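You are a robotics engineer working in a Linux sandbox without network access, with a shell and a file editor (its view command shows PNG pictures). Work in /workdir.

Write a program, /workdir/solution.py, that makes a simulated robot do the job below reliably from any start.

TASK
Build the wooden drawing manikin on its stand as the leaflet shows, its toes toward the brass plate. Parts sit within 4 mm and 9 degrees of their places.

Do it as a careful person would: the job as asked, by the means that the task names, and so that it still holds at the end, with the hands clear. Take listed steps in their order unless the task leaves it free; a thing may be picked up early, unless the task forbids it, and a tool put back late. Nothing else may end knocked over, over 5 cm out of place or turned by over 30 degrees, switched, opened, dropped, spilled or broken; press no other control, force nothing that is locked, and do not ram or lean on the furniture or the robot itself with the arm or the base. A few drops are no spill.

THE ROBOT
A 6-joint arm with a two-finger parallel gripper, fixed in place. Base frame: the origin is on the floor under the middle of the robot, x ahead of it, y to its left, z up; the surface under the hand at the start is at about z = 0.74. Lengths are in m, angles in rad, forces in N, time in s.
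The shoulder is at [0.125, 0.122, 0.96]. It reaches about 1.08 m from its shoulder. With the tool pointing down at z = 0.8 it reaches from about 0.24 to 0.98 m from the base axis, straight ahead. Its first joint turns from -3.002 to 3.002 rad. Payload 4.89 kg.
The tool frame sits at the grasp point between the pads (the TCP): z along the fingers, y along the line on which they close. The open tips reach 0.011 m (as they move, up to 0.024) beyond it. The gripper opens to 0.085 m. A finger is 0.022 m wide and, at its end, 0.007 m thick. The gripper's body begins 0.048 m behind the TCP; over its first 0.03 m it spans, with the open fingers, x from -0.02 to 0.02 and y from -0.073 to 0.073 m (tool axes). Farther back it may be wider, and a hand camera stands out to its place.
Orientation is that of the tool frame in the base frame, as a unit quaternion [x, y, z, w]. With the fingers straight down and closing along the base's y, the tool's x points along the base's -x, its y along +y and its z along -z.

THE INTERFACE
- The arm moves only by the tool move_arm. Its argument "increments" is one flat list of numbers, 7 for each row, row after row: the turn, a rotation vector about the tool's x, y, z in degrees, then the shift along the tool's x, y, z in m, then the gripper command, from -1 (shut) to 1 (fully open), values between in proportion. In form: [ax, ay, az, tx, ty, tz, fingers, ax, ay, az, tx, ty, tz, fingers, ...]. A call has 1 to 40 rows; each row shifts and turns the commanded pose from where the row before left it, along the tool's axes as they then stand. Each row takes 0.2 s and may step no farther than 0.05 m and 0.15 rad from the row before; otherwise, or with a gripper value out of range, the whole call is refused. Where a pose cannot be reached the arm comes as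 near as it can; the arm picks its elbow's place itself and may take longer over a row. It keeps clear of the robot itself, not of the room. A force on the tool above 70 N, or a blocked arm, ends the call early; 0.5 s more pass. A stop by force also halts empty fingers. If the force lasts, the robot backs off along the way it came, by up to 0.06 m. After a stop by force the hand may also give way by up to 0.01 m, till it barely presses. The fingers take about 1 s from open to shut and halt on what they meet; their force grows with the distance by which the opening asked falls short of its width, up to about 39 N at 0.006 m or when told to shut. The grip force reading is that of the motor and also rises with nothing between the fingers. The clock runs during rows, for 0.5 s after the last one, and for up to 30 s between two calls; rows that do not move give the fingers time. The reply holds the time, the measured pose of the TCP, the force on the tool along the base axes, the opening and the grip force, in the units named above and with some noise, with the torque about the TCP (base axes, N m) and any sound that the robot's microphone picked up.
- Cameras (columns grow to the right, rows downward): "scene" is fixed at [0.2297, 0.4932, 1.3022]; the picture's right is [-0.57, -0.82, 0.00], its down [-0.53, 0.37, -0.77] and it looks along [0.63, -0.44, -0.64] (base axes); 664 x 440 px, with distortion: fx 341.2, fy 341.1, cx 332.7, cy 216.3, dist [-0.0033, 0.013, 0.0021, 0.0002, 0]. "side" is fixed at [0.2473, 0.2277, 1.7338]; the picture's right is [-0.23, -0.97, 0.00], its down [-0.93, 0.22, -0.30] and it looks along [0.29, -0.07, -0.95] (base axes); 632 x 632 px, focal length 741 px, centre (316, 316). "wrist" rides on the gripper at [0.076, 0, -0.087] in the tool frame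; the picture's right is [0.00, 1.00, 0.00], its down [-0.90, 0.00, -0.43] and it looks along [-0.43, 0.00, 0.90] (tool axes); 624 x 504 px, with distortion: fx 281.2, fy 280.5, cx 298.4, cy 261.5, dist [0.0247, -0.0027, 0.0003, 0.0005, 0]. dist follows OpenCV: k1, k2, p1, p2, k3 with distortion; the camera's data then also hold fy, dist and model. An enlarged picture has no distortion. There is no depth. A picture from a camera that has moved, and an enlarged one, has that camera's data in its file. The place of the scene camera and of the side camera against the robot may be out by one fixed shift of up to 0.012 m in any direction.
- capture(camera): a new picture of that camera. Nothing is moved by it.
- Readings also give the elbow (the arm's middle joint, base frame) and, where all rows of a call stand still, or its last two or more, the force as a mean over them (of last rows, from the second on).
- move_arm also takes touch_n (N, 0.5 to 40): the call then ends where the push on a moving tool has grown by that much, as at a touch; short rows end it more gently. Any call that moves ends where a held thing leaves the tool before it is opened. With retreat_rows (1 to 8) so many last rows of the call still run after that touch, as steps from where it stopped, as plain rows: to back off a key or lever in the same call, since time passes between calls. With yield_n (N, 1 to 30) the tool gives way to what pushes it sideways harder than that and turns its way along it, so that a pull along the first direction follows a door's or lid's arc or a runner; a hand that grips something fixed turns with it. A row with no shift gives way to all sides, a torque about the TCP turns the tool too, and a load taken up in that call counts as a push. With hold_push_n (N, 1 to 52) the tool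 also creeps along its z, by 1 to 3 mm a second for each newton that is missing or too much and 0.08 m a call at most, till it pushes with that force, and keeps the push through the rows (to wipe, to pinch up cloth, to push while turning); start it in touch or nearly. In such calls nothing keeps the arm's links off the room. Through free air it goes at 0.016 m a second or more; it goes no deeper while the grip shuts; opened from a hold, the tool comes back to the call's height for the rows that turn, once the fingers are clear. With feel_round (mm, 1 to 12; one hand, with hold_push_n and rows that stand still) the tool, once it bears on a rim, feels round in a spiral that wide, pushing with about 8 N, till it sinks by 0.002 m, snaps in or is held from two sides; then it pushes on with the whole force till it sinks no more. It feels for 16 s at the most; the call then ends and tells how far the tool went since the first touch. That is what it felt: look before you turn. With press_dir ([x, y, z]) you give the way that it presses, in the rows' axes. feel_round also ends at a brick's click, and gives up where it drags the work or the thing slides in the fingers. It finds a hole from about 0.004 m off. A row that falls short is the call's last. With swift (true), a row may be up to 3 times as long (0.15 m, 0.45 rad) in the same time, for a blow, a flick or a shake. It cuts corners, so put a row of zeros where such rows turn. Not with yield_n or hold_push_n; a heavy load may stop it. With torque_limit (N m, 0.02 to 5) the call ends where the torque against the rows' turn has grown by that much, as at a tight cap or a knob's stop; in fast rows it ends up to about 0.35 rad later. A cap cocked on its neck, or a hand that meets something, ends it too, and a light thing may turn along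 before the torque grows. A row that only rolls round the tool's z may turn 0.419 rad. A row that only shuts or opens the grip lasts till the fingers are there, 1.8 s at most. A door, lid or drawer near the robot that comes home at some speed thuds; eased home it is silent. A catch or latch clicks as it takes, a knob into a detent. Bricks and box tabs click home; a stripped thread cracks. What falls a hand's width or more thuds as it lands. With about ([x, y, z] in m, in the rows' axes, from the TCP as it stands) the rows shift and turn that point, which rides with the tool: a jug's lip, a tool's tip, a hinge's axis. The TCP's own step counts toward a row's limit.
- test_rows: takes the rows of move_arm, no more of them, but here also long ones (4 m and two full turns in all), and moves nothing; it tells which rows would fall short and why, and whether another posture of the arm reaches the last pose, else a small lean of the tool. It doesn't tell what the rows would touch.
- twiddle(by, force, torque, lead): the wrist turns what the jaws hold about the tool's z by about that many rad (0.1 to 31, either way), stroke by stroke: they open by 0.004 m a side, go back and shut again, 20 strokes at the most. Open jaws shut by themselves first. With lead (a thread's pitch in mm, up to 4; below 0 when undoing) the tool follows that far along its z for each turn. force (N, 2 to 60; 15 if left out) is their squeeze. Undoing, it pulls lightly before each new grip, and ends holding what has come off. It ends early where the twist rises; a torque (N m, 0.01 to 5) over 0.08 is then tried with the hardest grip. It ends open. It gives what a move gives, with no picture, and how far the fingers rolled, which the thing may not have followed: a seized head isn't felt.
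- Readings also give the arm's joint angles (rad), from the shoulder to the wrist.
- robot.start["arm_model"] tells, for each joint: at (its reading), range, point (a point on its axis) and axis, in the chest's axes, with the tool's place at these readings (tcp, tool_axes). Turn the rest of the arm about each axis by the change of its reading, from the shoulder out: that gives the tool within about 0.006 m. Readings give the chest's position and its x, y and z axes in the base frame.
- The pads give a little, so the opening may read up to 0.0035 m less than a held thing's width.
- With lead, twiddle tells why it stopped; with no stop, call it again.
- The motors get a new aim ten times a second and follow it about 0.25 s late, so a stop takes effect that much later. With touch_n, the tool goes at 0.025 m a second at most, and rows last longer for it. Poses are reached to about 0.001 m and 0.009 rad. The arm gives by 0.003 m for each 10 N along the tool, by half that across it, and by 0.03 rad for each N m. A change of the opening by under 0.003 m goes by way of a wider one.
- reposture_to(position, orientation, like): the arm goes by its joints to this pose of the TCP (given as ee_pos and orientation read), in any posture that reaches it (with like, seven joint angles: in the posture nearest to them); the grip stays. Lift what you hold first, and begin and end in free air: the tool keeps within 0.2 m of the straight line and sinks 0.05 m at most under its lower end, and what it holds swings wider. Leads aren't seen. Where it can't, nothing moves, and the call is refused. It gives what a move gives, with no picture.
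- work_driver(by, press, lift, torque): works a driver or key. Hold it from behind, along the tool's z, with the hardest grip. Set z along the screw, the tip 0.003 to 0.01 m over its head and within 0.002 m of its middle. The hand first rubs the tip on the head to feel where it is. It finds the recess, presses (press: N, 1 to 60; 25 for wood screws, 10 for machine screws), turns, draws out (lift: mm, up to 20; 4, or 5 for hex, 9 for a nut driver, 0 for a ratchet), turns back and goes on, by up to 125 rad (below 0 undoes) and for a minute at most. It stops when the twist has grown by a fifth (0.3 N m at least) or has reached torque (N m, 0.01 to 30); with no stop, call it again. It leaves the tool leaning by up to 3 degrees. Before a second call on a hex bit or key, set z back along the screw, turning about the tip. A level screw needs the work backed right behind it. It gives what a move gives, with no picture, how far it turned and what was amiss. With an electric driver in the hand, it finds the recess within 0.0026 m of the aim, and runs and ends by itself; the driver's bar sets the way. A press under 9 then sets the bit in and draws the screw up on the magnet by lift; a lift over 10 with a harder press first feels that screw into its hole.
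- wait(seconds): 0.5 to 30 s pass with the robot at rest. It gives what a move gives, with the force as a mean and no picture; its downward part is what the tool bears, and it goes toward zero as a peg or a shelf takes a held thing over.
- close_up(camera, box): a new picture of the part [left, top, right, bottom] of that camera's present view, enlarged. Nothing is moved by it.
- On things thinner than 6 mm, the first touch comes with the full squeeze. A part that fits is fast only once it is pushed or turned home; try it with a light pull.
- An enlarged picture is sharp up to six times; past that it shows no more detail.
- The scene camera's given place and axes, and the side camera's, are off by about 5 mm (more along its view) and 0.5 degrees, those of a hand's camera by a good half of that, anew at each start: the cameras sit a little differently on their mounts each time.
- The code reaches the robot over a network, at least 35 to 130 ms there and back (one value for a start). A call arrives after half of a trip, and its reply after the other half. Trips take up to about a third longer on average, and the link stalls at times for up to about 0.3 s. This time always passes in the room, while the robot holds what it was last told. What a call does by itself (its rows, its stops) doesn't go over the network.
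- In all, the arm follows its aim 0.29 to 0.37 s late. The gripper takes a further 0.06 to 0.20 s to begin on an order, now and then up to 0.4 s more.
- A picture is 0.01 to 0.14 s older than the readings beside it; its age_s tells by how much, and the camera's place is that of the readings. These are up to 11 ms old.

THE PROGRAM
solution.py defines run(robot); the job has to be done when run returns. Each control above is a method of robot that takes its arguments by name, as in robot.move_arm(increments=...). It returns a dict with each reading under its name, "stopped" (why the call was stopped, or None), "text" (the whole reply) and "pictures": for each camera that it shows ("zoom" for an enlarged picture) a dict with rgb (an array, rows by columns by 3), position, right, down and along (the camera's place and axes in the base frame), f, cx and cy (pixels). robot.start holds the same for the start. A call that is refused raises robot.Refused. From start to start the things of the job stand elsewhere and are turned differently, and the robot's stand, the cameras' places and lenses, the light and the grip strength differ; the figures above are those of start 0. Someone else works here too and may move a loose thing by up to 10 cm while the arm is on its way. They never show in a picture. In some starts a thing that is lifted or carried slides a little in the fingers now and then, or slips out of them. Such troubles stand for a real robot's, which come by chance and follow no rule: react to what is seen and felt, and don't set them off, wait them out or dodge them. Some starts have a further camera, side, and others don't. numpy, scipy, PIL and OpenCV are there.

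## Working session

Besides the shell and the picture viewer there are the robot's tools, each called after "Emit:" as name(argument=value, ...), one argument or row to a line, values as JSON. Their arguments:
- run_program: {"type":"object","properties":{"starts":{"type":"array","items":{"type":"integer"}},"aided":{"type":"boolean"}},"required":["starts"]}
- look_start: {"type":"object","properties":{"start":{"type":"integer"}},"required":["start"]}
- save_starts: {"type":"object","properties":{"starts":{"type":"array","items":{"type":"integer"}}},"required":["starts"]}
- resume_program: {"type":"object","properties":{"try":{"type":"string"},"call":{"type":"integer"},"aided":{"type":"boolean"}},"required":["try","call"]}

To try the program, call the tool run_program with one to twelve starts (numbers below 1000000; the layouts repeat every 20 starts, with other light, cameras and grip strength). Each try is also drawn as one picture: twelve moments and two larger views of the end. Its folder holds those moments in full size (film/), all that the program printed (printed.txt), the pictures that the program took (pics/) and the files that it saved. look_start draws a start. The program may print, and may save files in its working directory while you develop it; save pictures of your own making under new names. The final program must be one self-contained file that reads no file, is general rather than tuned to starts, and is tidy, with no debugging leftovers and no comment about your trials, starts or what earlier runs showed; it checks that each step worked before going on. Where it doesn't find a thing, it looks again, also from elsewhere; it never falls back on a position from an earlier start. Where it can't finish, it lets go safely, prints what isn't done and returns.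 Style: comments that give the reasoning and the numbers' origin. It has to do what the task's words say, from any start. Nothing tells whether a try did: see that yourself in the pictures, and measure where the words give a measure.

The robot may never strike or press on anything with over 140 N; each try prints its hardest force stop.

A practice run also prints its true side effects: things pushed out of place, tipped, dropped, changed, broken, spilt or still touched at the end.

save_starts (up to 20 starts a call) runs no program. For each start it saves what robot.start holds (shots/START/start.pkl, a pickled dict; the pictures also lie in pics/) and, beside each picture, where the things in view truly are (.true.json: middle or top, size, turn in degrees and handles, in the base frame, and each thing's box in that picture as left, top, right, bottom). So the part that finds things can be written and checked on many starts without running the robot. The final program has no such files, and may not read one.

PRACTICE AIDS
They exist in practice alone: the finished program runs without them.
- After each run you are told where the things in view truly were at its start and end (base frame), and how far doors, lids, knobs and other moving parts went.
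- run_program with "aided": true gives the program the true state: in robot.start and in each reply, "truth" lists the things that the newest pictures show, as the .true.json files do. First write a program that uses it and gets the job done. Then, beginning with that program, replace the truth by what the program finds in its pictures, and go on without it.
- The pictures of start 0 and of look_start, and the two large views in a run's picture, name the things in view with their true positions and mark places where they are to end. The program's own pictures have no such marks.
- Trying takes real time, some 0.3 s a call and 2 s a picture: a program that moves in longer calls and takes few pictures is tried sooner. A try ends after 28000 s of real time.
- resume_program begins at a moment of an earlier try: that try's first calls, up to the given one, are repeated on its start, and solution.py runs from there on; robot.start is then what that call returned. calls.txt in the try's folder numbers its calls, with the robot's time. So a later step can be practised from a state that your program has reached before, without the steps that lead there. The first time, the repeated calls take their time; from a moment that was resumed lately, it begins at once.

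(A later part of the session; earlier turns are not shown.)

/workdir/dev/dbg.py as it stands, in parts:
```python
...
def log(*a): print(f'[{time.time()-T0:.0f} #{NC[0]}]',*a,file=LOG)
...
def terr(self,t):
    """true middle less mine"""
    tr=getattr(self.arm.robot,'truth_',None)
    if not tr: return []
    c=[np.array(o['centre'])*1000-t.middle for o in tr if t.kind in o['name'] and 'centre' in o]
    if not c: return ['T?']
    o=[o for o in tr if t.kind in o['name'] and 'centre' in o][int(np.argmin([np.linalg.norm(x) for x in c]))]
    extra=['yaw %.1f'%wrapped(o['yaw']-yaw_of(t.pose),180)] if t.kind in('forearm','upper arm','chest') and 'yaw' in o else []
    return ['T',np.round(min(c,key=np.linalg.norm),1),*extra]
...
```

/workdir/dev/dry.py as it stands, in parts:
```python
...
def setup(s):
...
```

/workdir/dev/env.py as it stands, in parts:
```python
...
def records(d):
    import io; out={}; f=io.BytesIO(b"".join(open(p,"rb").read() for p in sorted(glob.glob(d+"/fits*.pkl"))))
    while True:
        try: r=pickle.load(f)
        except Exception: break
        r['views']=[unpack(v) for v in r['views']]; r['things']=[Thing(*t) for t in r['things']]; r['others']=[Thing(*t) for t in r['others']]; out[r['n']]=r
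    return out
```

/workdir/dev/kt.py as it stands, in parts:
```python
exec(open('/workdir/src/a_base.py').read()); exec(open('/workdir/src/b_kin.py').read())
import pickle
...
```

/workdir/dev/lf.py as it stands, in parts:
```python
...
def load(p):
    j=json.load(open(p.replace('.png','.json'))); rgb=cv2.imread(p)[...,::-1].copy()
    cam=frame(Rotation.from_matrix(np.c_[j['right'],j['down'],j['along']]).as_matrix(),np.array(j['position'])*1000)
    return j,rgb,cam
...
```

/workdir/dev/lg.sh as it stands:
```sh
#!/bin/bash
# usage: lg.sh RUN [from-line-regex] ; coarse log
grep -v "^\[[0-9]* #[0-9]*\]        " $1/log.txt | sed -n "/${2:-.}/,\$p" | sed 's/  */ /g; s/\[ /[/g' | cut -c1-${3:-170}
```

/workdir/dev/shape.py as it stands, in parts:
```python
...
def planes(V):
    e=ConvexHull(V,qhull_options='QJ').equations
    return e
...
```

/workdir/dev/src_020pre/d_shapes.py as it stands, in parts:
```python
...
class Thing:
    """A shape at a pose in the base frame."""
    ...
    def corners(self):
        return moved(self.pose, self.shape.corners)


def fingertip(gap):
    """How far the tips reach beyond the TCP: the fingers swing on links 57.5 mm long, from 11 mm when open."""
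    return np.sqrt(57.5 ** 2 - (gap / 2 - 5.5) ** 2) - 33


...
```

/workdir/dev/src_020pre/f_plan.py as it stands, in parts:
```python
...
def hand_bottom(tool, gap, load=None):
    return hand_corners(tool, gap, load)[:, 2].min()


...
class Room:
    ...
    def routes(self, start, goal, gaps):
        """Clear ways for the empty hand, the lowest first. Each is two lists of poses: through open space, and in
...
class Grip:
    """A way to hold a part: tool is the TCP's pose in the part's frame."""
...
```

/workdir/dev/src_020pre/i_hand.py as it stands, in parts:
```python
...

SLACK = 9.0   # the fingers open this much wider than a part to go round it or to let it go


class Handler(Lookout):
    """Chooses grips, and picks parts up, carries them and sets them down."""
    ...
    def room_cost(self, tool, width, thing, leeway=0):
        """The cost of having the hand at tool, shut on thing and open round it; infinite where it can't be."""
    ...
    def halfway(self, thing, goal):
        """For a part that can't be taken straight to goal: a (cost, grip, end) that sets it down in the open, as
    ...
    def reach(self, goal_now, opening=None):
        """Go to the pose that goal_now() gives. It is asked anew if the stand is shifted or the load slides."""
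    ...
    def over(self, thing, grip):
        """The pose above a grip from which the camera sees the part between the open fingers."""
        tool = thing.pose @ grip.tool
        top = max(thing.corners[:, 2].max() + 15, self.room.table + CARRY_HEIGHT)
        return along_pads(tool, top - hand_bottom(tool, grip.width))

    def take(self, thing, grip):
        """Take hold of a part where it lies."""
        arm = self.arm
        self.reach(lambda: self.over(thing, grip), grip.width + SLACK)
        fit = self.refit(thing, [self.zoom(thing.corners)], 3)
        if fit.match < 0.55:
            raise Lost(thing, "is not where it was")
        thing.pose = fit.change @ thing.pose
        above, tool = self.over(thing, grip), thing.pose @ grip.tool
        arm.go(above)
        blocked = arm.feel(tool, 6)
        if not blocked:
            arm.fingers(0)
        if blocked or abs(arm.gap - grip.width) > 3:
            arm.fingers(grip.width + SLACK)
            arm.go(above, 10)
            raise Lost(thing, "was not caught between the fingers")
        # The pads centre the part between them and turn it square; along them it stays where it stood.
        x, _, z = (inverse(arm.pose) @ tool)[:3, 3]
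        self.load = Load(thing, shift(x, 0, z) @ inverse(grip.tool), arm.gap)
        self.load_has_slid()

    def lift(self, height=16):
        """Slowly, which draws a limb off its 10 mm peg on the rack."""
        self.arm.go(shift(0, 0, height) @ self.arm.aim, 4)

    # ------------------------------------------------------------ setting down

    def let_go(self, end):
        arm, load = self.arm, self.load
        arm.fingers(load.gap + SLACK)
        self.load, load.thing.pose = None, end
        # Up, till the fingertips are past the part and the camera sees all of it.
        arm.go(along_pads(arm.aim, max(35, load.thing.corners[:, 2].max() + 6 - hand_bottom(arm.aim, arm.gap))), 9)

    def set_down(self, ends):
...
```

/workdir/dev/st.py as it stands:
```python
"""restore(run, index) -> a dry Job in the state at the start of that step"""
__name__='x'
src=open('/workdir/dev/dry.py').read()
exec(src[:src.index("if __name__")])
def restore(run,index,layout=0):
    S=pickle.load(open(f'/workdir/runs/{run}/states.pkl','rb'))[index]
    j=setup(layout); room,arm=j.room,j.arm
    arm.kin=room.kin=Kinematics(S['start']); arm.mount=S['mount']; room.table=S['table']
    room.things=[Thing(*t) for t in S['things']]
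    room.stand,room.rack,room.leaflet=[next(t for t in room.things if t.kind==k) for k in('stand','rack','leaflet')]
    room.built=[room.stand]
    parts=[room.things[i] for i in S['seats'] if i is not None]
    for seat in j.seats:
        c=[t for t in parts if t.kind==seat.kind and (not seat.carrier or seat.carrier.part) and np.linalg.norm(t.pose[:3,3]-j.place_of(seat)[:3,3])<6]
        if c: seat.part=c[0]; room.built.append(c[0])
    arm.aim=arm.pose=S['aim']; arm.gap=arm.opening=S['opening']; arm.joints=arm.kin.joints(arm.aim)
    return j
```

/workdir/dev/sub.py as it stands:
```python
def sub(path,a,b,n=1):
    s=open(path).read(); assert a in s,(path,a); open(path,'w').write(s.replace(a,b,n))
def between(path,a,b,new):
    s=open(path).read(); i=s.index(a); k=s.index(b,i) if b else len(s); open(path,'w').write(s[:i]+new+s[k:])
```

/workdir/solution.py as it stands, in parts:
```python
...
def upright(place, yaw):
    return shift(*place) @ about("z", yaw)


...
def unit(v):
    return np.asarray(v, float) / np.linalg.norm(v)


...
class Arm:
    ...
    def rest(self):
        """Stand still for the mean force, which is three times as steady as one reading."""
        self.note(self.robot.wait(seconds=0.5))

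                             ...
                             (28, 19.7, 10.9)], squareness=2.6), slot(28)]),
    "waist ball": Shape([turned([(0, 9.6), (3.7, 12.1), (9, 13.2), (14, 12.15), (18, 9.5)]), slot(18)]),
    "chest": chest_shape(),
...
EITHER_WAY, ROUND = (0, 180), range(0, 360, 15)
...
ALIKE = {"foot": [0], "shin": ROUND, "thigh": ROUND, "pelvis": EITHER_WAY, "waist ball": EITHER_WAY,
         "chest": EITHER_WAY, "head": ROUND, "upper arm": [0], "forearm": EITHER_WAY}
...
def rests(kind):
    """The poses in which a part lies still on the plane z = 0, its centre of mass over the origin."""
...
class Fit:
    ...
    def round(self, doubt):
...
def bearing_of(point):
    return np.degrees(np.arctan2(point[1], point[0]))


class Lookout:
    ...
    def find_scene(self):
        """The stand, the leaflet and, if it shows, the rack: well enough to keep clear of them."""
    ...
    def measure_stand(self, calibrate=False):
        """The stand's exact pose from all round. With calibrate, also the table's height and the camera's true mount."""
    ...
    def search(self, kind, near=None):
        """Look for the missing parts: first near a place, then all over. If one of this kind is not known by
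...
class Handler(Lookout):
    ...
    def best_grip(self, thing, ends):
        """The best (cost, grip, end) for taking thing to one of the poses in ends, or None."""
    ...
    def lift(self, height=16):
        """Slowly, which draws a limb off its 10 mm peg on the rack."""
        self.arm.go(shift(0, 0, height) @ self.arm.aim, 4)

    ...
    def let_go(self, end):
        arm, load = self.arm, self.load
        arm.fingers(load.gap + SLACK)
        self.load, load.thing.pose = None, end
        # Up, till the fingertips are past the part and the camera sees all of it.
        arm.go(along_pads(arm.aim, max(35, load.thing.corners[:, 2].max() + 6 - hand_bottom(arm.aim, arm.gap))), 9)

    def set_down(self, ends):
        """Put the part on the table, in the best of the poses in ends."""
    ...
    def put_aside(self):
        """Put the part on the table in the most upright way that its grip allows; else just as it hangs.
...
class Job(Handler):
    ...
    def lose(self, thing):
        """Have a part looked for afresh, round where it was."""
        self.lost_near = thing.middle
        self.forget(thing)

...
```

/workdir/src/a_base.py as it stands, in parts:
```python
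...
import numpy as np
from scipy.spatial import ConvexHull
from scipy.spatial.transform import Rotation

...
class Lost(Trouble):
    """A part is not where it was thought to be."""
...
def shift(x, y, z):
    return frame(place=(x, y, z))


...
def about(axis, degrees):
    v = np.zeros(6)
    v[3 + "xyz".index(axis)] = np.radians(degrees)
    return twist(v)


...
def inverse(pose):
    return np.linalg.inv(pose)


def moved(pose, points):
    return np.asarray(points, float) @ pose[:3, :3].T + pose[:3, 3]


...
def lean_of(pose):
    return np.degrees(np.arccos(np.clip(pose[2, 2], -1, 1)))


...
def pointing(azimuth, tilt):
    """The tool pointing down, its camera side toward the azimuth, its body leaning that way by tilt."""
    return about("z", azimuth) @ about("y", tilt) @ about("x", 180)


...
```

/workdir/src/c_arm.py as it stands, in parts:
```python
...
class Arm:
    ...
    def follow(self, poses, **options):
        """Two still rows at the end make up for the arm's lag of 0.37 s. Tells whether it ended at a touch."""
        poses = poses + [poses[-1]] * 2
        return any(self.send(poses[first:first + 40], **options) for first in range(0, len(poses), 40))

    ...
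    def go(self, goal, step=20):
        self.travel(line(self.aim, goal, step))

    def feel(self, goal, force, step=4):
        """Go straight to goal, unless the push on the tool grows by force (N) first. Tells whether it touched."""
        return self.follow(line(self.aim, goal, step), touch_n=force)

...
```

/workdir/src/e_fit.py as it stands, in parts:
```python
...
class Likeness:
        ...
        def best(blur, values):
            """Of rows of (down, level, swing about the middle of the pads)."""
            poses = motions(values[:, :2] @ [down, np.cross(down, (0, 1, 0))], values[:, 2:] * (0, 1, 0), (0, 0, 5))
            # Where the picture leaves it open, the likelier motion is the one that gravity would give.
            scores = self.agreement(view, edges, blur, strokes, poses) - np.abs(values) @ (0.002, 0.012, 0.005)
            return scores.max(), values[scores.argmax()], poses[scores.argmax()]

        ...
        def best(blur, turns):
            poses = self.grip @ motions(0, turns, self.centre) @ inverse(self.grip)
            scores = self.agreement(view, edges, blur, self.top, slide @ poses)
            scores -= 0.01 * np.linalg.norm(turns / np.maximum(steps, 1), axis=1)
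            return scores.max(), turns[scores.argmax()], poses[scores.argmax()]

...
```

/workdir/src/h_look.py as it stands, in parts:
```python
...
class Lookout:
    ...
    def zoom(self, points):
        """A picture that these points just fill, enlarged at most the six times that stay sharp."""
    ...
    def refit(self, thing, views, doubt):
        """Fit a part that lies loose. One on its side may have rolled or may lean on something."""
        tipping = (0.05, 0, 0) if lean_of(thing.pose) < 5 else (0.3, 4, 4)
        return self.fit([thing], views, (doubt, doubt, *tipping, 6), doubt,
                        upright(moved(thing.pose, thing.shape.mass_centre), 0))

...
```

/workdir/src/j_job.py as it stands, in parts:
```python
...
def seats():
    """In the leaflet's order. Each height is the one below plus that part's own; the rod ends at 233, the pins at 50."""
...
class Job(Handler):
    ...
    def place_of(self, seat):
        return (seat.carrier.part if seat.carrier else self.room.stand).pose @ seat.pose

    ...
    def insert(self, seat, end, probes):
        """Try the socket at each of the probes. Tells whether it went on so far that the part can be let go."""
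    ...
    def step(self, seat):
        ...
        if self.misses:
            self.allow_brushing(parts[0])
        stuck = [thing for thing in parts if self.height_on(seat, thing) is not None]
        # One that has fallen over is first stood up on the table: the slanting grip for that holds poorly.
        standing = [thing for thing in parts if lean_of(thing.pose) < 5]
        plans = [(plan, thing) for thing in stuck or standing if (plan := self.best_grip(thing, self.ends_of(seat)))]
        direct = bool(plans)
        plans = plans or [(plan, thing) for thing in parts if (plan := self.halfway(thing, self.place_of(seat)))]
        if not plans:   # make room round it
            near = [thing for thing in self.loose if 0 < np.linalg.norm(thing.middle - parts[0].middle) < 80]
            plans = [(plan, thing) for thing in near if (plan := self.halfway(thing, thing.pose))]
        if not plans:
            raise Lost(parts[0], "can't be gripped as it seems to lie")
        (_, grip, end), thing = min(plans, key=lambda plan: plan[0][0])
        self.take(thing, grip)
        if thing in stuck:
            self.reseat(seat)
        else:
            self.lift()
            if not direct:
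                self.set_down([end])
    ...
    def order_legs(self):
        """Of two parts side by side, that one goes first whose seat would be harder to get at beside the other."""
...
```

View /workdir/pics/a.png

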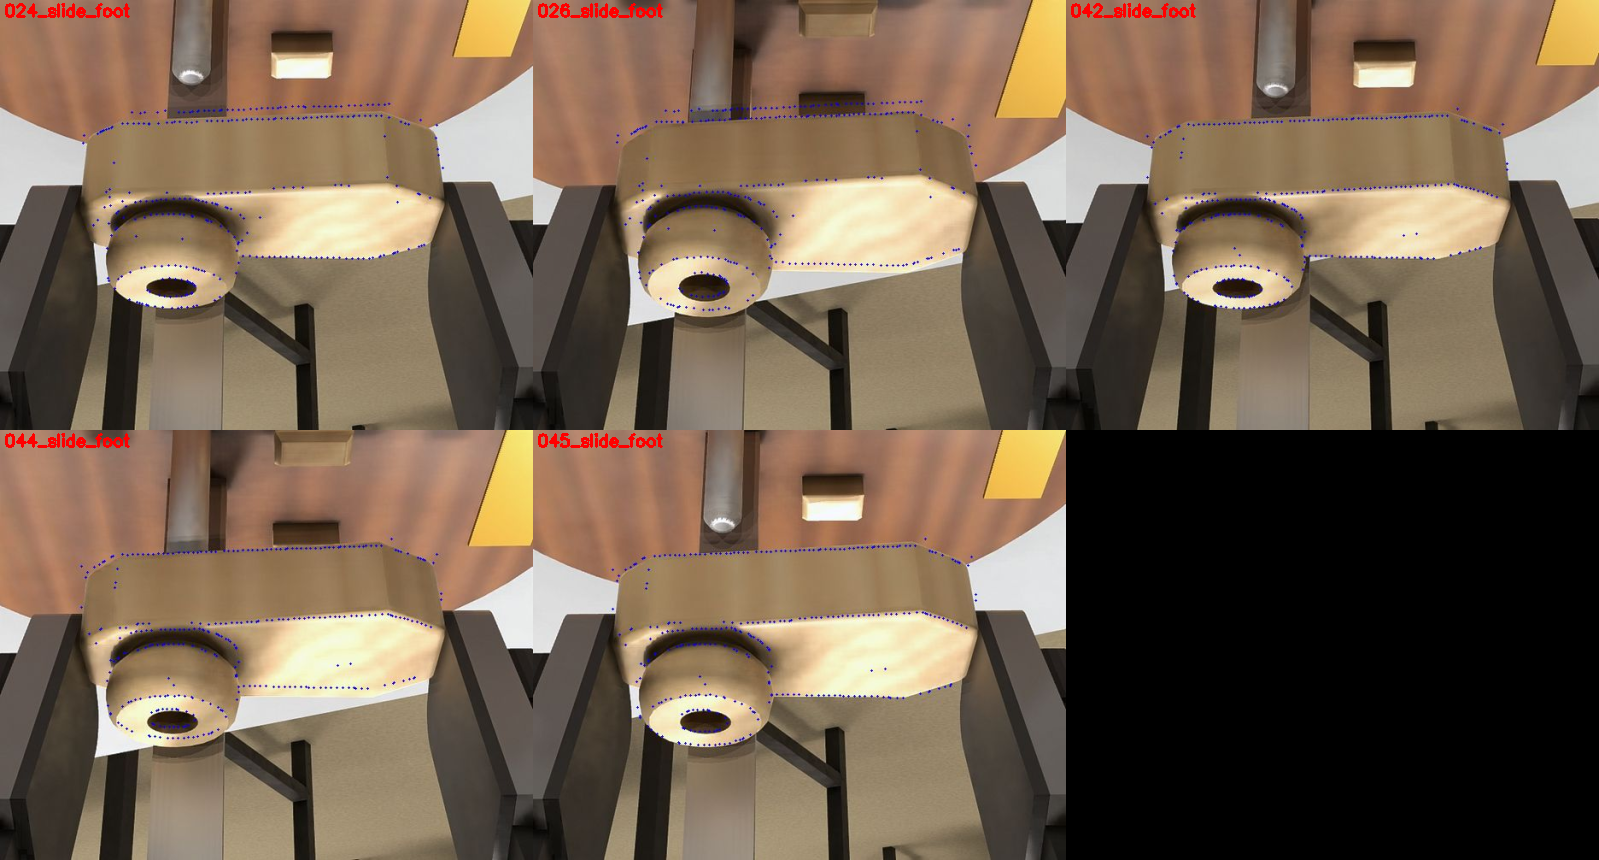

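```bash
cd /workdir; cp -r src dev/src_023; cat > /tmp/e.py <<'EOF'
import sys; sys.path.insert(0,'/workdir/dev')
from sub import *
sub('src/a_base.py','from scipy.spatial import ConvexHull\n','from scipy.spatial import ConvexHull, KDTree\n')
sub('src/i_hand.py','''    def take(self, thing, grip):
        """Take hold of a part where it lies."""
        arm = self.arm
        self.reach(lambda: self.over(thing, grip), grip.width + SLACK)
        fit = self.refit(thing, [self.zoom(thing.corners)], 3)
        if fit.match < 0.55:
            raise Lost(thing, "is not where it was")
        thing.pose = fit.change @ thing.pose
        above, tool = self.over(thing, grip), thing.pose @ grip.tool
        arm.go(above)
''','''    def come_over(self, thing, grip):
        """Go above a grip, and see from there exactly where the part is. Gives the grip's pose."""
        self.reach(lambda: self.over(thing, grip), grip.width + SLACK)
        fit = self.refit(thing, [self.zoom(thing.corners)], 3)
        if fit.match < 0.55:
            raise Lost(thing, "is not where it was")
        thing.pose = fit.change @ thing.pose
        self.arm.go(self.over(thing, grip))
        return thing.pose @ grip.tool

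    def take(self, thing, grip):
        """Take hold of a part where it lies."""
        arm, tool = self.arm, self.come_over(thing, grip)
        above = arm.aim
''')
sub('src/i_hand.py','''    # ------------------------------------------------------------ setting down
''','''    def best_drag(self, thing):
        """For a part with no room for a finger beside it: a (grip, way) that lays the fingertips on top of it and
        draws it to where it has most room; or None. It is kept from rolling off by the gap between the tips."""
        cloud = moved(thing.pose, thing.shape.cloud)
        around = np.vstack([moved(other.pose, other.shape.cloud) for other in self.room.things if other is not thing])
        around = KDTree(around[(around[:, 2] > cloud[:, 2].min() + 4) & (around[:, 2] < cloud[:, 2].max()), :2])

        def room_on(way):
            """The part's distances from its neighbours along the way, added up till it would run into one."""
            gaps = [min(around.query((cloud[::4] + way * share)[:, :2])[0].min(), 25) for share in np.linspace(0, 1, 11)]
            return sum(itertools.takewhile(lambda gap: gap > min(gaps[0], 4) - 1, gaps))

        off_centre = np.linalg.norm((cloud - moved(thing.pose, thing.shape.mass_centre))[:, :2], axis=1)
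        top, length = cloud[np.argmax(cloud[:, 2] - 0.3 * off_centre)], thing.pose[:3, np.argmax(np.ptp(thing.shape.corners, axis=0))]
        tools = [shift(*top) @ pointing(azimuth, tilt) @ shift(11 * np.sign(tilt), 0, -fingertip(SLACK))
                 for azimuth in range(0, 360, 15) for tilt in (0, 20, -20, 40, -40)]
        costs = [self.room_cost(tool, 0, thing, 1) + lean_of(tool @ about("x", 180)) + 100 * abs(tool[:3, 1] @ length)
                 for tool in tools]
        for way in sorted((moved(about("z", angle), (40, 0, 0)) for angle in range(0, 360, 10)), key=room_on)[:-13:-1]:
            for cost, tool in sorted(zip(costs, tools), key=lambda pair: pair[0]):
                if cost < np.inf and all(self.room_cost(shift(*way * share) @ tool, 0, thing, 1) < np.inf for share in (0.5, 1)):
                    return Grip(inverse(thing.pose) @ tool, 0, cost), way
        return None

    def drag(self, thing, grip, way):
        """1 mm deeper than the touch, the arm's give makes a push of about 5 N."""
        arm, tool = self.arm, self.come_over(thing, grip)
        if not arm.feel(shift(0, 0, 4) @ tool, 6) and arm.feel(shift(0, 0, -4) @ tool, 2, 1):
            arm.follow([shift(0, 0, -1) @ arm.aim])
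            arm.feel(shift(*way) @ arm.aim, 12, 3)
        arm.go(shift(0, 0, 35) @ arm.aim, 5)

    # ------------------------------------------------------------ setting down
''')
sub('src/j_job.py','''        if not plans:
            raise Lost(parts[0], "can't be gripped as it seems to lie")
''','''        if not plans:
            if drag := self.best_drag(parts[0]):
                self.drag(parts[0], *drag)
            raise Lost(parts[0], "lay where it could not be gripped")
''')
EOF
python3 /tmp/e.py; cat dev/env.py | head -30; cat > dev/dry4.py <<'EOF'
exec(open('/workdir/dev/st.py').read())
S=pickle.load(open('/workdir/runs/023_start207/states.pkl','rb')); print(len(S))
j=restore('023_start207',16,7); room=j.room
t=Thing('forearm',None)
R=[r for r in records('/workdir/runs/023_start207') if r['n']==183][0]
t.pose=R['things'][0][1]; room.things=[x for x in room.things if x in room.built or x.kind in('rack','leaflet')]+[t]
print(t.middle, len(room.built))
for i in range(3):
    t0=time.time(); p=j.halfway(t,j.place_of(j.seats[-1])); print('halfway',p and (p[0],p[1].width),time.time()-t0)
    if p: break
    t0=time.time(); d=j.best_drag(t); print(time.time()-t0, d and (d[0].cost,d[1],t.pose@d[0].tool, t.pose[:3,2]))
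    print('lowest', hand_bottom(t.pose@d[0].tool,9), t.corners[:,2].max(), next(room.routes(j.arm.aim,j.over(t,d[0]),(85,9)),None) is not None)
    t.pose=shift(*d[1])@t.pose
EOF
python3 dev/dry4.py
```

```text
import glob,pickle,time,sys
sys.path.insert(0,'/workdir')
for f in sorted(glob.glob('/workdir/src/[a-y]_*.py')): exec(compile(open(f).read(),f,'exec'))
from sheet import sheet
np.set_printoptions(precision=2,suppress=True,linewidth=170)
def overlay(view,mount,things,others=(),scale=1):
    im=view.rgb[...,::-1].copy()
    if scale!=1: im=cv2.resize(im,None,fx=scale,fy=scale,interpolation=cv2.INTER_CUBIC)
    at=outline(view,view.tool@mount,posed(things),posed(others),4)[1]
    for u in (at+.5)*scale-.5: cv2.circle(im,(int(round(u[0])),int(round(u[1]))),1,(255,0,0),-1)
    return im
def d6(T): return np.r_[T[:3,3],np.degrees(rotvec(T))]
def unpack(v): return View(dict(v,rgb=cv2.imdecode(v['rgb'],1)),v['tool'],v['gap'])
def records(d):
    import io; out={}; f=io.BytesIO(b"".join(open(p,"rb").read() for p in sorted(glob.glob(d+"/fits*.pkl"))))
    while True:
        try: r=pickle.load(f)
        except Exception: break
        r['views']=[unpack(v) for v in r['views']]; r['things']=[Thing(*t) for t in r['things']]; r['others']=[Thing(*t) for t in r['others']]; out[r['n']]=r
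    return out
37Traceback (most recent call last):
  File "/workdir/dev/dry4.py", line 5, in <module>
    R=[r for r in records('/workdir/runs/023_start207') if r['n']==183][0]
                                                           ~^^^^^
TypeError: 'int' object is not subscriptable
```

```bash
cd /workdir; sed -i "s/^R=.*/R=records('\/workdir\/runs\/023_start207')[183]/; s/t.pose=R\['things'\]\[0\]\[1\]/t.pose=R['things'][0].pose/" dev/dry4.py; python3 dev/dry4.py
```

```text
37
[ 571.57 -151.97  745.75] 14
halfway None 18.13743233680725
0.6850483417510986 (np.float64(81.01140182093141), array([-30.64,  25.71,   0.  ]), array([[  -0.66,    0.71,    0.24,  556.34],
       [   0.66,    0.71,   -0.24, -133.26],
       [  -0.34,    0.  ,   -0.94,  771.93],
       [   0.  ,    0.  ,    0.  ,    1.  ]]), array([ 0.34, -0.94, -0.08]))
lowest 745.1501368636552 755.1817861433967 True
halfway (np.float64(139.63931647068333), 14.9) 8.018440246582031
```

```bash
cd /workdir; sed -i 's/shift(11 \* np.sign(tilt), 0, -fingertip(SLACK))/shift(-11 * np.sign(tilt), 0, -fingertip(SLACK))/' src/i_hand.py; python3 dev/dry4.py; cat dev/dry2.py
```

```text
37
[ 571.57 -151.97  745.75] 14
halfway None 16.54651379585266
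1.1270384788513184 (np.float64(39.28966436727265), array([-30.64,  25.71,   0.  ]), array([[   0.24,   -0.97,    0.09,  570.08],
       [  -0.91,   -0.26,   -0.33, -148.39],
       [   0.34,    0.  ,   -0.94,  779.45],
       [   0.  ,    0.  ,    0.  ,    1.  ]]), array([ 0.34, -0.94, -0.08]))
lowest 752.67458001682 755.1817861433967 True
halfway (np.float64(139.63931647068333), 14.9) 7.715291261672974
exec(open('/workdir/dev/st.py').read())
for s in map(int,sys.argv[1:]):
    j=setup(s); room=j.room; rng=np.random.default_rng(s); j.order_legs(); out=[]
    for seat in j.seats:
        t=next(t for t in j.loose if t.kind==seat.kind); home=t.pose
        if rng.random()<0.6:
            others=np.vstack([moved(o.pose,o.shape.cloud) for o in room.things if o is not t])
            for _ in range(300):
                a=rng.random(); p=home[:3,3]*a+room.stand.pose[:3,3]*(1-a)+rng.normal(0,60,3); rest=rests(t.kind)[rng.integers(1,len(rests(t.kind)))]
                p[2]=j.ground_at(p); t.pose=upright(p,rng.random()*360)@rest
                c=moved(t.pose,t.shape.cloud[::4]); near=others[(np.linalg.norm(others-t.middle,axis=1)<70)&(others[:,2]>p[2]+.5)]
                if moved(inverse(room.leaflet.pose),p)[1]<-10 and (not len(near) or np.linalg.norm(c[:,None]-near[None],axis=2).min()>1.5): break
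            gap=np.linalg.norm(c[:,None]-near[None],axis=2).min() if len(near) else 99
            j.bad=[]; t0=time.time(); tw=[o for o in j.loose if o.kind==t.kind and o is not t]; k0=[o.kind for o in tw]; L=Job.loose; Job.loose=property(lambda s:[o for o in L.fget(s) if o not in tw]); ok=fill(j,seat); Job.loose=L
            print(s,seat.kind,'lean',round(lean_of(rest)),'on',round(p[2]-room.table),'gap',round(gap),'r',round(np.linalg.norm(p[:2]-j.arm.kin.chest[:2,3])),'ds',round(np.linalg.norm((p-room.stand.pose[:3,3])[:2])),'OK' if ok else 'FAIL',[b for b in j.bad if not ok or 'half' in b],round(time.time()-t0),flush=True)
        else:
            t.pose=j.place_of(seat)@seat.sag; seat.part=t; room.built.append(t)
```

```bash
cd /workdir; cat > dev/exp5.py <<'EOF'
def run(robot):
    j=Job(robot); arm=j.arm; room=j.room
    j.find_scene(); j.measure_stand(calibrate=True); j.search('foot')
    rc=moved(room.rack.pose,room.rack.shape.cloud); c=moved(room.stand.pose,(0,-6,0))
    p=min(rc,key=lambda q:np.linalg.norm((q-c)[:2])); d=unit((p-c)*(1,1,0)); gap=np.linalg.norm((p-c)[:2])-70
    log('GAP',gap)
    for kind in ('forearm','shin','waist ball','upper arm','forearm','head'):
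      try:
        t=[t for t in j.loose if t.kind==kind and lean_of(t.pose)<5][0]
        mid=np.r_[(p-d*min(gap/2,12))[:2],room.table]; rest=rests(kind)[1]
        ax=rest[:3,np.argmax(np.ptp(t.shape.corners,axis=0))]; yaw=bearing_of(d)+90-bearing_of(ax)
        plan=None
        for h in (10,16,24):
            for r in [rest@about('z',a) for a in (ALIKE[kind][::3] if ALIKE[kind] is ROUND else ALIKE[kind])]:
                plan=plan or j.best_grip(t,[shift(0,0,h)@upright(mid,yaw+k)@r for k in(0,180)])
            if plan: break
        if not plan: log('NO PLAN',kind); continue
        j.take(t,plan[1]); j.lift(); j.reach(lambda:shift(0,0,25)@plan[2]@inverse(j.load.grip)); arm.go(plan[2]@inverse(j.load.grip),5); j.let_go(plan[2]); j.lose(t)
        for k in range(2):
            before=list(room.things); j.search(kind,j.lost_near); t=[x for x in room.things if x not in before and x.kind==kind][0]
            h=j.halfway(t,j.place_of([s for s in j.seats if s.kind==kind and not s.carrier][0]) if kind not in('forearm','upper arm') else t.pose); log('HALFWAY',kind,h and (h[0],h[1].width))
            if k and h:
                j.take(t,h[1]); j.lift(); j.set_down([h[2]]); j.lose(t); j.search(kind,j.lost_near); break
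            dr=j.best_drag(t)
            if not dr: log('NO DRAG'); break
            log('DRAG',kind,np.round(t.middle),'way',dr[1],'axis',t.pose[:3,2],'cost',dr[0].cost)
            fo=arm.follow
            def fl(poses,**kw):
                r=fo(poses,**kw); log('   move',np.round(arm.pose[:3,3],1),'F',arm.force,r); return r
            arm.follow=fl
            j.drag(t,*dr); arm.follow=fo; j.zoom(t.corners); log('DRAGGED by',*terr(j,t)); j.lose(t)
      except Trouble as e:
        log('EXP trouble',e)
        if j.load: j.put_aside()
EOF
cat src/[a-y]_*.py dev/dbg.py dev/exp5.py > solution.py; python3 -c "import ast;ast.parse(open('solution.py').read())"
```

```text
(no output)
```

Emit:
run_program(
  starts=[227,233],
  aided=true,
)

```text
start 227: the program ran to its end; ended at 899 s after 530 calls; force stops 0; side effects: none; picture: runs/024_start227/film.png
truly, at the start (base frame, m): manikin stand middle [0.529, -0.237, 0.856], turned -61.0 degrees; manikin foot middle [0.871, -0.214, 0.75], turned 172.0 degrees; manikin foot middle [0.575, 0.066, 0.75], turned 74.0 degrees; manikin shin middle [0.587, -0.088, 0.786], turned -144.0 degrees; manikin shin middle [0.725, -0.074, 0.786], turned -144.0 degrees; manikin thigh middle [0.677, -0.11, 0.787], turned -144.0 degrees; manikin thigh middle [0.629, -0.145, 0.787], turned -144.0 degrees; manikin pelvis middle [0.443, -0.122, 0.754], turned -73.0 degrees; manikin waist ball middle [0.371, -0.205, 0.749], turned 15.0 degrees; manikin chest middle [0.305, -0.511, 0.773], turned 156.0 degrees; manikin head middle [0.441, -0.443, 0.76], turned 36.0 degrees; manikin upper arm middle [0.416, -0.322, 0.752], turned -145.0 degrees; manikin forearm middle [0.684, -0.018, 0.784], turned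 -144.0 degrees; manikin upper arm middle [0.27, -0.235, 0.752], turned -102.0 degrees; manikin forearm middle [0.636, -0.053, 0.784], turned -144.0 degrees; peg board middle [0.656, -0.081, 0.749], turned -144.0 degrees
truly, at the end (base frame, m): manikin stand middle [0.529, -0.237, 0.856], turned -61.0 degrees; manikin foot middle [0.871, -0.214, 0.75], turned 172.0 degrees; manikin foot middle [0.575, 0.066, 0.75], turned 74.0 degrees; manikin shin middle [0.587, -0.088, 0.786], turned -144.0 degrees; manikin shin middle [0.492, -0.372, 0.75], turned -6.0 degrees; manikin thigh middle [0.677, -0.109, 0.787], turned -144.0 degrees; manikin thigh middle [0.629, -0.145, 0.787], turned -144.0 degrees; manikin pelvis middle [0.443, -0.122, 0.754], turned -73.0 degrees; manikin waist ball middle [0.371, -0.205, 0.749], turned 15.0 degrees; manikin chest middle [0.305, -0.511, 0.773], turned 156.0 degrees; manikin head middle [0.607, -0.173, 0.766], turned 49.0 degrees; manikin upper arm middle [0.416, -0.322, 0.752], turned -145.0 degrees; manikin forearm middle [0.342, -0.284, 0.746], turned 180.0 degrees; manikin upper arm middle [0.27, -0.235, 0.752], turned -102.0 degrees; manikin forearm middle [0.613, -0.196, 0.746], turned -139.0 degrees; peg board middle [0.656, -0.081, 0.749], turned -144.0 degrees

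start 233: the program ran to its end; ended at 438 s after 283 calls; force stops 0; side effects: none; picture: runs/024_start233/film.png
truly, at the start (base frame, m): manikin stand middle [0.471, -0.451, 0.856], turned 58.0 degrees; manikin foot middle [0.485, -0.204, 0.75], turned -132.0 degrees; manikin foot middle [0.241, -0.312, 0.75], turned 16.0 degrees; manikin shin middle [0.647, -0.29, 0.786], turned -122.0 degrees; manikin shin middle [0.771, -0.226, 0.786], turned -122.0 degrees; manikin thigh middle [0.739, -0.276, 0.787], turned -122.0 degrees; manikin thigh middle [0.707, -0.327, 0.787], turned -122.0 degrees; manikin pelvis middle [0.302, -0.562, 0.754], turned 34.0 degrees; manikin waist ball middle [0.423, -0.252, 0.749], turned 52.0 degrees; manikin chest middle [0.617, -0.528, 0.773], turned -47.0 degrees; manikin head middle [0.344, -0.671, 0.76], turned -136.0 degrees; manikin upper arm middle [0.365, -0.308, 0.752], turned -166.0 degrees; manikin forearm middle [0.711, -0.188, 0.784], turned -122.0 degrees; manikin upper arm middle [0.175, -0.45, 0.752], turned -139.0 degrees; manikin forearm middle [0.679, -0.239, 0.784], turned -122.0 degrees; leaflet middle [0.515, -0.781, 0.873], turned -135.0 degrees
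truly, at the end (base frame, m): manikin stand middle [0.471, -0.451, 0.856], turned 58.0 degrees; manikin foot middle [0.485, -0.204, 0.75], turned -132.0 degrees; manikin foot middle [0.241, -0.312, 0.75], turned 16.0 degrees; manikin shin middle [0.647, -0.29, 0.786], turned -122.0 degrees; manikin shin middle [0.343, -0.397, 0.774], turned 106.0 degrees; manikin thigh middle [0.739, -0.276, 0.787], turned -122.0 degrees; manikin thigh middle [0.707, -0.327, 0.787], turned -122.0 degrees; manikin pelvis middle [0.302, -0.562, 0.754], turned 34.0 degrees; manikin waist ball middle [0.423, -0.252, 0.749], turned 52.0 degrees; manikin chest middle [0.617, -0.528, 0.773], turned -47.0 degrees; manikin head middle [0.466, -0.321, 0.76], turned 163.0 degrees; manikin upper arm middle [0.365, -0.308, 0.752], turned -166.0 degrees; manikin forearm middle [0.711, -0.188, 0.784], turned -122.0 degrees; manikin upper arm middle [0.175, -0.45, 0.752], turned -139.0 degrees; manikin forearm middle [0.679, -0.239, 0.784], turned -122.0 degrees; peg board middle [0.709, -0.258, 0.749], turned -122.0 degrees
```

```bash
cd /workdir; for s in 227 233; do dev/lg.sh runs/024_start$s GAP 150 | grep -E "GAP|DRAG|HALF|move |NO PLAN|EXP|TROUB|take [a-z ]*\[[0-9]*\. |SET" | grep -v "stand_has" | cut -d' ' -f3-; echo; done
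```

```text
GAP 34.21790250135247
take forearm [684. -17. 784.] lean 0 cost 104 w 14.9 pitch 45 com [16. 0. 16.]
HALFWAY forearm (np.float64(86.06211962666491), 65)
DRAG forearm [603. -184. 746.] way [20. -34.64 0. ] axis [0.65 -0.76 -0.08] cost 87.166847786212
move [603.2 -186.4 1020.7] F [-0.22 0.29 0.52] False
move [602.4 -183.6 845.9] F [0.37 -0.35 -1.08] False
move [599.1 -189.7 845.6] F [0.03 -0.15 -0.34] False
move [602.6 -187.6 782.2] F [0.17 0.04 -0.16] False
move [602.9 -187.9 775.8] F [0.3 0.1 0.7] True
move [602.9 -188.6 775.6] F [0.31 1.19 2.45] False
move [623.4 -222.8 774.8] F [-0.08 -0.06 -0.07] False
move [622.4 -222.9 809.7] F [0.19 -0.05 0.17] False
DRAGGED by T [-0.5 -2.2 0.3] yaw -14.6
HALFWAY forearm (np.float64(84.23665139296516), 65)
take forearm [603. -187. 746.] lean 94 cost 74 w 65 pitch 94 com [3. -6. 15.]
SET DOWN [343. -252. 748.] 94 1
take shin [725. -74. 786.] lean 0 cost 59 w 19.6 pitch 35 com [1. -0. 33.]
HALFWAY shin (np.float64(124.19240899374644), 68)
DRAG shin [599. -181. 749.] way [20. -34.64 0. ] axis [0.54 -0.84 0.06] cost 52.62556003727789
move [721.9 -180.1 844.5] F [-0.41 0.09 -0.33] False
move [602.5 -186.2 844.5] F [-1.16 -0.09 -0.34] False
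move [600.7 -186.8 845.1] F [-0.17 -0.17 0.14] False
move [600. -184.8 789.1] F [0.26 -0.05 -0.48] False
move [600.2 -184.7 783.4] F [0.4 0.3 1.5] True
move [599.6 -185.2 783.3] F [0.32 -0.08 2.59] False
move [620.5 -218.4 782.4] F [0.02 -0.22 -0.18] False
move [619.7 -218.5 817.1] F [-0.02 0.12 0.17] False
DRAGGED by T [-8.6 -0.8 0.4]
HALFWAY shin (np.float64(103.00698319345261), 68)
take shin [591. -182. 750.] lean 86 cost 71 w 68 pitch 90 com [-0. -2. 13.]
SET DOWN [500. -339. 747.] 86 1
NO PLAN waist ball
NO PLAN upper arm
take forearm [635. -53. 784.] lean 0 cost 104 w 14.9 pitch 45 com [16. 0. 16.]
HALFWAY forearm (np.float64(91.04815955906818), 65)
DRAG forearm [604. -184. 746.] way [20. -34.64 0. ] axis [0.64 -0.76 -0.08] cost 83.29516480671515
move [710.8 -133.8 881.1] F [-0.03 0.06 0. ] False
move [597.5 -178.2 846.2] F [0.26 -0.09 -0.26] False
move [597.4 -178.8 846.9] F [-0.04 -0.16 -0.18] False
move [598.8 -179. 784.1] F [0.15 -0.09 0.07] False
move [599.5 -179.2 776.7] F [-0.15 -0.57 0. ] True
move [599.4 -179.3 776.4] F [-0.2 -0.41 2.08] False
move [620.4 -212.4 775.8] F [0.02 0.07 -0.14] False
move [619.3 -213.3 811.4] F [-0.06 0.07 0.19] False
DRAGGED by T [1.1 -1.4 -0.2] yaw -14.4
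HALFWAY forearm (np.float64(93.84896339312292), 65)
take forearm [606. -186. 746.] lean 95 cost 74 w 65 pitch 94 com [3. -6. 15.]
TROUBLE in take : the forearm was not caught between the fingers
EXP trouble the forearm was not caught between the fingers
take head [441. -443. 760.] lean 0 cost 78 w 28.6 pitch 50 com [-7. -0. 18.]
HALFWAY head (np.float64(113.03326931297356), 40)
DRAG head [606. -170. 765.] way [25.71 -30.64 0. ] axis [0.6 -0.78 0.17] cost 78.5699860762111
move [702. -162.9 845.3] F [-0.37 0.29 -0.3 ] False
move [613.5 -178.2 844.6] F [-0.65 -0.15 -0.67] False
move [614.4 -176.7 844.4] F [-0.02 0.14 -0.06] False
move [615.8 -177.1 810.3] F [0.08 -0.07 -0.12] False
move [615.1 -176.2 804.2] F [-0.7 0.6 -0.4] True
move [615.1 -176.4 803.9] F [-0.39 -0.53 2.12] False
move [640.7 -206.7 803.8] F [0.1 -0.08 -0.17] False
move [640.7 -206.8 838. ] F [0.03 0.34 -0.04] False
DRAGGED by T [-1.7 0.5 -0.2]
HALFWAY head None
DRAG head [605. -170. 765.] way [25.71 -30.64 0. ] axis [0.73 -0.63 0.25] cost 65.48395492826475
move [703.2 -163.4 845.9] F [-0.28 -0.05 0.07] False
move [615. -178.6 846.6] F [-0.83 -0.28 -0.34] False
move [615.2 -177.6 846.7] F [-0.21 -0.06 -0.17] False
move [612.6 -176.9 810.3] F [0.1 -0.17 -0.1 ] False
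move [612.5 -176.8 804. ] F [-0.7 -0.1 -0.4] True
move [612.6 -177. 803.7] F [-0.1 -0.34 2.2 ] False
move [637.8 -206.9 803.5] F [0.06 0.2 0.01] False
move [637.9 -206.7 838.2] F [-0.24 -0.13 0.08] False
DRAGGED by T [1.6 -3.3 0.7]

GAP 133.0388698365464
NO PLAN forearm
take shin [771. -226. 786.] lean 0 cost 74 w 19.6 pitch 45 com [-0. -0. 29.]
HALFWAY shin (np.float64(83.08887441573079), 68)
DRAG shin [606. -313. 750.] way [-20. -34.64 0. ] axis [-0.73 0.68 0.06] cost 51.2795740860657
move [632.4 -258.3 880.4] F [-0.03 -0.05 0.66] False
move [601.9 -310.2 845.3] F [0.04 -0.55 0.05] False
move [604.1 -308.9 845.3] F [-0.07 -0.28 0.13] False
move [603.1 -309.4 789.3] F [-0.1 -0.09 -0.11] False
move [602.9 -310. 782.8] F [-0.6 -0.3 0.5] True
move [603. -309.8 782.3] F [0.47 0.02 1.88] False
move [582.1 -344.4 782. ] F [0.16 0. -0.25] False
move [581.4 -345.1 816.8] F [-0.18 -0.06 -0.36] False
DRAGGED by T [-9.6 -10.5 -0.6]
HALFWAY shin (np.float64(67.49744820617217), 19.6)
take shin [597. -324. 750.] lean 86 cost 33 w 19.6 pitch 50 com [-6. -0. 28.]
SET DOWN [343. -397. 740.] 0 1
NO PLAN waist ball
NO PLAN upper arm
NO PLAN forearm
take head [344. -671. 760.] lean 0 cost 78 w 28.6 pitch 50 com [7. -0. 18.]
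HALFWAY head (np.float64(149.73605848469185), 28.6)
DRAG head [601. -316. 753.] way [-30.64 -25.71 0. ] axis [-0.7 0.7 0.16] cost 26.61237932769794
move [599.9 -314. 983. ] F [0.13 0.06 0.2 ] False
move [600.3 -317. 842.6] F [0.5 0.02 -0.23] False
move [597.7 -317.1 843.8] F [-0.09 -0.02 -0.11] False
move [595.8 -313.9 797. ] F [-0.29 -0.09 -0.18] False
move [597.1 -313.3 790.5] F [0.6 -0.2 -0.5] True
move [597.1 -313.5 790.2] F [-0.57 0.58 4.11] False
move [566.8 -338.4 788.4] F [-0.25 -0.11 -0.18] False
move [566.9 -338.2 825. ] F [-0.04 0.02 0. ] False
DRAGGED by T [-10.2 -11.2 -0.3]
HALFWAY head (np.float64(81.84295707483786), 28.6)
take head [591. -327. 753.] lean 82 cost 55 w 28.6 pitch 45 com [4. 0. 20.]
SET DOWN [469. -322. 741.] 8 1
```

```bash
cd /workdir; cat > /tmp/e.py <<'EOF'
import sys; sys.path.insert(0,'/workdir/dev')
from sub import *
between('src/i_hand.py','    def best_drag(self','    # ------------------------------------------------------------ setting down','''    def best_shove(self, thing):
        """For a part that lies in a gap too narrow for the open fingers: a (grip, way) that puts them down shut
        behind it and pushes it to where it has most room; or None."""
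        cloud, centre = moved(thing.pose, thing.shape.cloud), moved(thing.pose, thing.shape.mass_centre)
        low, high = cloud[:, 2].min(), cloud[:, 2].max()
        around = np.vstack([moved(other.pose, other.shape.cloud) for other in self.room.things if other is not thing])
        around = KDTree(around[(around[:, 2] > low + 4) & (around[:, 2] < high), :2])

        def room_toward(heading):
            """The part's distances from its neighbours on the way, added up till it would be pushed into one."""
            gaps = [around.query((cloud[::4] + moved(about("z", heading), (gone, 0, 0)))[:, :2])[0].min()
                    for gone in range(0, SHOVE, 4)]
            return sum(min(gap, 25) for gap in itertools.takewhile(lambda gap: gap > min(gaps[0], 4) - 2, gaps))

        for heading in sorted(range(0, 360, 10), key=room_toward, reverse=True)[:18]:
            course = upright((*centre[:2], 0), heading)
            local, way = moved(inverse(course), cloud), course[:3, 0] * SHOVE
            behind = local[abs(local[:, 1]) < 14, 0].min() - 16   # half a finger's width, and 5 mm of room
            for height, tilt, turn in itertools.product(np.arange(low + 2.5, high - 3, 5), (0, 20, -20, 40, -40),
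                                                        (0, 180, 90, 270)):
                tool = course @ shift(behind, 0, 0) @ pointing(turn, tilt) @ shift(0, 0, -fingertip(0))
                tool = shift(0, 0, height - hand_bottom(tool, 0)) @ tool
                if all(self.room_cost(shift(*way * share) @ tool, SHUT, thing if share else None) < 100
                       for share in np.linspace(0, 1, 4)):
                    return Grip(inverse(thing.pose) @ tool, SHUT, 0), way
        return None

    def shove(self, thing, grip, way):
        """No part needs 2 N to slide, so at 4 N it has met something."""
        arm, tool = self.arm, self.come_over(thing, grip)
        above = arm.aim
        if not arm.feel(tool, 4):
            arm.feel(shift(*way) @ tool, 4, 3)
            arm.go(shift(*-unit(way) * 4) @ arm.aim)
        arm.go(shift(0, 0, above[2, 3] - arm.aim[2, 3]) @ arm.aim, 10)

''')
sub('src/i_hand.py','''SLACK = 9.0   # the fingers open this much wider than a part to go round it or to let it go
''','''SLACK = 9.0     # the fingers open this much wider than a part to go round it or to let it go
SHUT = -SLACK   # the width of a grip for which they stay shut
SHOVE = 50      # how far a part is pushed at a time to get it out of a gap: most of a limb's length
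''')
sub('src/j_job.py','''            if drag := self.best_drag(parts[0]):
                self.drag(parts[0], *drag)
''','''            if shove := self.best_shove(parts[0]):
                self.shove(parts[0], *shove)
''')
EOF
python3 /tmp/e.py; sed -i 's/best_drag/best_shove/; s/(85,9)/(85,0)/' dev/dry4.py; python3 dev/dry4.py; grep -n "opening" src/[h-j]*.py
```

```text
37
[ 571.57 -151.97  745.75] 14
halfway None 21.81056308746338
0.6156861782073975 (0, array([-32.14,  38.3 ,   0.  ]), array([[  -0.49,    0.77,    0.41,  593.58],
       [   0.59,    0.64,   -0.49, -175.14],
       [  -0.64,    0.  ,   -0.77,  767.94],
       [   0.  ,    0.  ,    0.  ,    1.  ]]), array([ 0.34, -0.94, -0.08]))
lowest 742.1100812264033 755.1817861433967 True
halfway (np.float64(110.29596835148168), 65) 8.204832315444946
src/h_look.py:32:    def way_to(self, goal, opening=None):
src/h_look.py:35:        ways = room.carries(arm.aim, goal, self.load) if self.load else room.routes(arm.aim, goal, (arm.gap, opening or arm.gap))
src/i_hand.py:130:    def reach(self, goal_now, opening=None):
src/i_hand.py:137:            elif way := self.way_to(goal, opening):
src/i_hand.py:147:                if leg is inward and opening:
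src/i_hand.py:148:                    arm.fingers(opening)
```

```bash
cd /workdir; cat > /tmp/e.py <<'EOF'
import sys; sys.path.insert(0,'/workdir/dev')
from sub import *
between('src/i_hand.py','''        for heading in sorted(range(0, 360, 10), key=room_toward''','    def shove(self','''        # The tips' lowest edge does the pushing. Leaning back, they would ride up on the part.
        turns = [pointing(turn, tilt) @ shift(-11 * np.sign(tilt), 0, -fingertip(0))
                 for tilt in (0, 20, -20, 40, -40) for turn in (0, 180, 90, 270) if pointing(turn, tilt)[0, 2] < 0.1]
        for heading in sorted(range(0, 360, 10), key=room_toward, reverse=True)[:18]:
            course = upright((*centre[:2], 0), heading)
            local, way = moved(inverse(course), cloud), course[:3, 0] * SHOVE
            rear = local[abs(local[:, 1]) < 14, 0].min()
            for height, turn, back in itertools.product(np.arange(low + 2.5, high - 3, 5), turns, (10, 16, 22)):
                tool = course @ shift(rear - back, 0, height) @ turn
                if all(self.room_cost(shift(*way * share) @ tool, SHUT, thing if share else None) < 100
                       for share in np.linspace(0, 1, 4)):
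                    return Grip(inverse(thing.pose) @ tool, SHUT, 0), way
        return None

''')
sub('src/i_hand.py','''SLACK = 9.0     # the fingers open this much wider than a part to go round it or to let it go
SHUT = -SLACK   # the width of a grip for which they stay shut
SHOVE = 50      # how far a part is pushed at a time to get it out of a gap: most of a limb's length
''','''SLACK = 9.0        # the fingers open this much wider than a part to go round it or to let it go
SHUT = 1 - SLACK   # the width of a grip for which they stay all but shut
SHOVE = 60         # the stroke that pushes a part out of a gap: about a limb's length
''')
EOF
python3 /tmp/e.py; sed -i 's/(85,0)/(85,1)/' dev/dry4.py; python3 dev/dry4.py
cat > dev/dry5.py <<'EOF'
"""random drops near the stand and the rack: how many can be got at, directly or after shoves"""
exec(open('/workdir/dev/st.py').read())
def depth(thing,pts):
    p=moved(inverse(thing.pose),pts)
    return min((p@pc.planes[:,:3].T+pc.planes[:,3]).max(1).min() for pc in thing.shape.pieces)
for s in map(int,sys.argv[1:]):
    j=setup(s); room=j.room; rng=np.random.default_rng(s); j.order_legs()
    c=moved(room.stand.pose,(0,-6,0)); best=[]
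    for o in (room.rack,room.leaflet):
        rc=moved(o.pose,o.shape.cloud); rc=rc[rc[:,2]<760]; p=min(rc,key=lambda q:np.linalg.norm((q-c)[:2])); best.append((np.linalg.norm((p-c)[:2])-70,p))
    gap,p=min(best,key=lambda b:b[0]); d=unit((p-c)*(1,1,0)); print(s,'gaps',[round(b[0]) for b in best],flush=True)
    if gap>70: continue
    for seat in j.seats:
        t=next(t for t in j.loose if t.kind==seat.kind)
        if seat.kind not in('pelvis','chest'):
            for _ in range(300):
                rest=rests(t.kind)[rng.integers(1,len(rests(t.kind)))]
                t.pose=upright(np.r_[(p-d*gap/2)[:2]+rng.normal(0,15,2),room.table],rng.uniform(0,360))@rest
                cl=moved(t.pose,t.shape.cloud[::2])
                if all(depth(x,cl)>.5 for x in room.things if x is not t and np.linalg.norm(x.middle-t.middle)<300): break
            else: t.pose=j.place_of(seat)@seat.sag; seat.part=t; room.built.append(t); continue
            out=[]; t0=time.time()
            for k in range(4):
                plan=j.halfway(t,j.place_of(seat))
                if plan: out.append('OK %d'%plan[0]); break
                sh=j.best_shove(t)
                if not sh: out.append('FAIL'); break
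                out.append('shove' if next(room.routes(j.arm.aim,j.over(t,sh[0]),(85,1)),None) else 'noway'); t.pose=shift(*sh[1]*.8)@t.pose
            print('  ',seat.kind,out,round(time.time()-t0),flush=True)
        t.pose=j.place_of(seat)@seat.sag; seat.part=t; room.built.append(t)
EOF
(timeout 560 python3 dev/dry5.py 0 1 2 3 4 5 6 7 8 9 > /tmp/a.txt 2>&1 &  timeout 560 python3 dev/dry5.py 10 11 12 13 14 15 16 17 18 19 > /tmp/b.txt 2>&1; wait); cat /tmp/a.txt /tmp/b.txt | tr '\n' ';' | sed 's/;\([0-9]\)/\n\1/g'
```

```text
37
[ 571.57 -151.97  745.75] 14
halfway None 16.53687858581543
1.045283555984497 (0, array([-38.57,  45.96,   0.  ]), array([[  -0.49,    0.77,    0.41,  595.14],
       [   0.59,    0.64,   -0.49, -177.  ],
       [  -0.64,    0.  ,   -0.77,  767.94],
       [   0.  ,    0.  ,    0.  ,    1.  ]]), array([ 0.34, -0.94, -0.08]))
lowest 742.1100812264028 755.1817861433967 True
halfway (np.float64(98.95431482305817), 65) 8.285051822662354
Still running in the background as job /tmp/bash_jobs.1000/6b3eaad65b6e (pid 4453).
```

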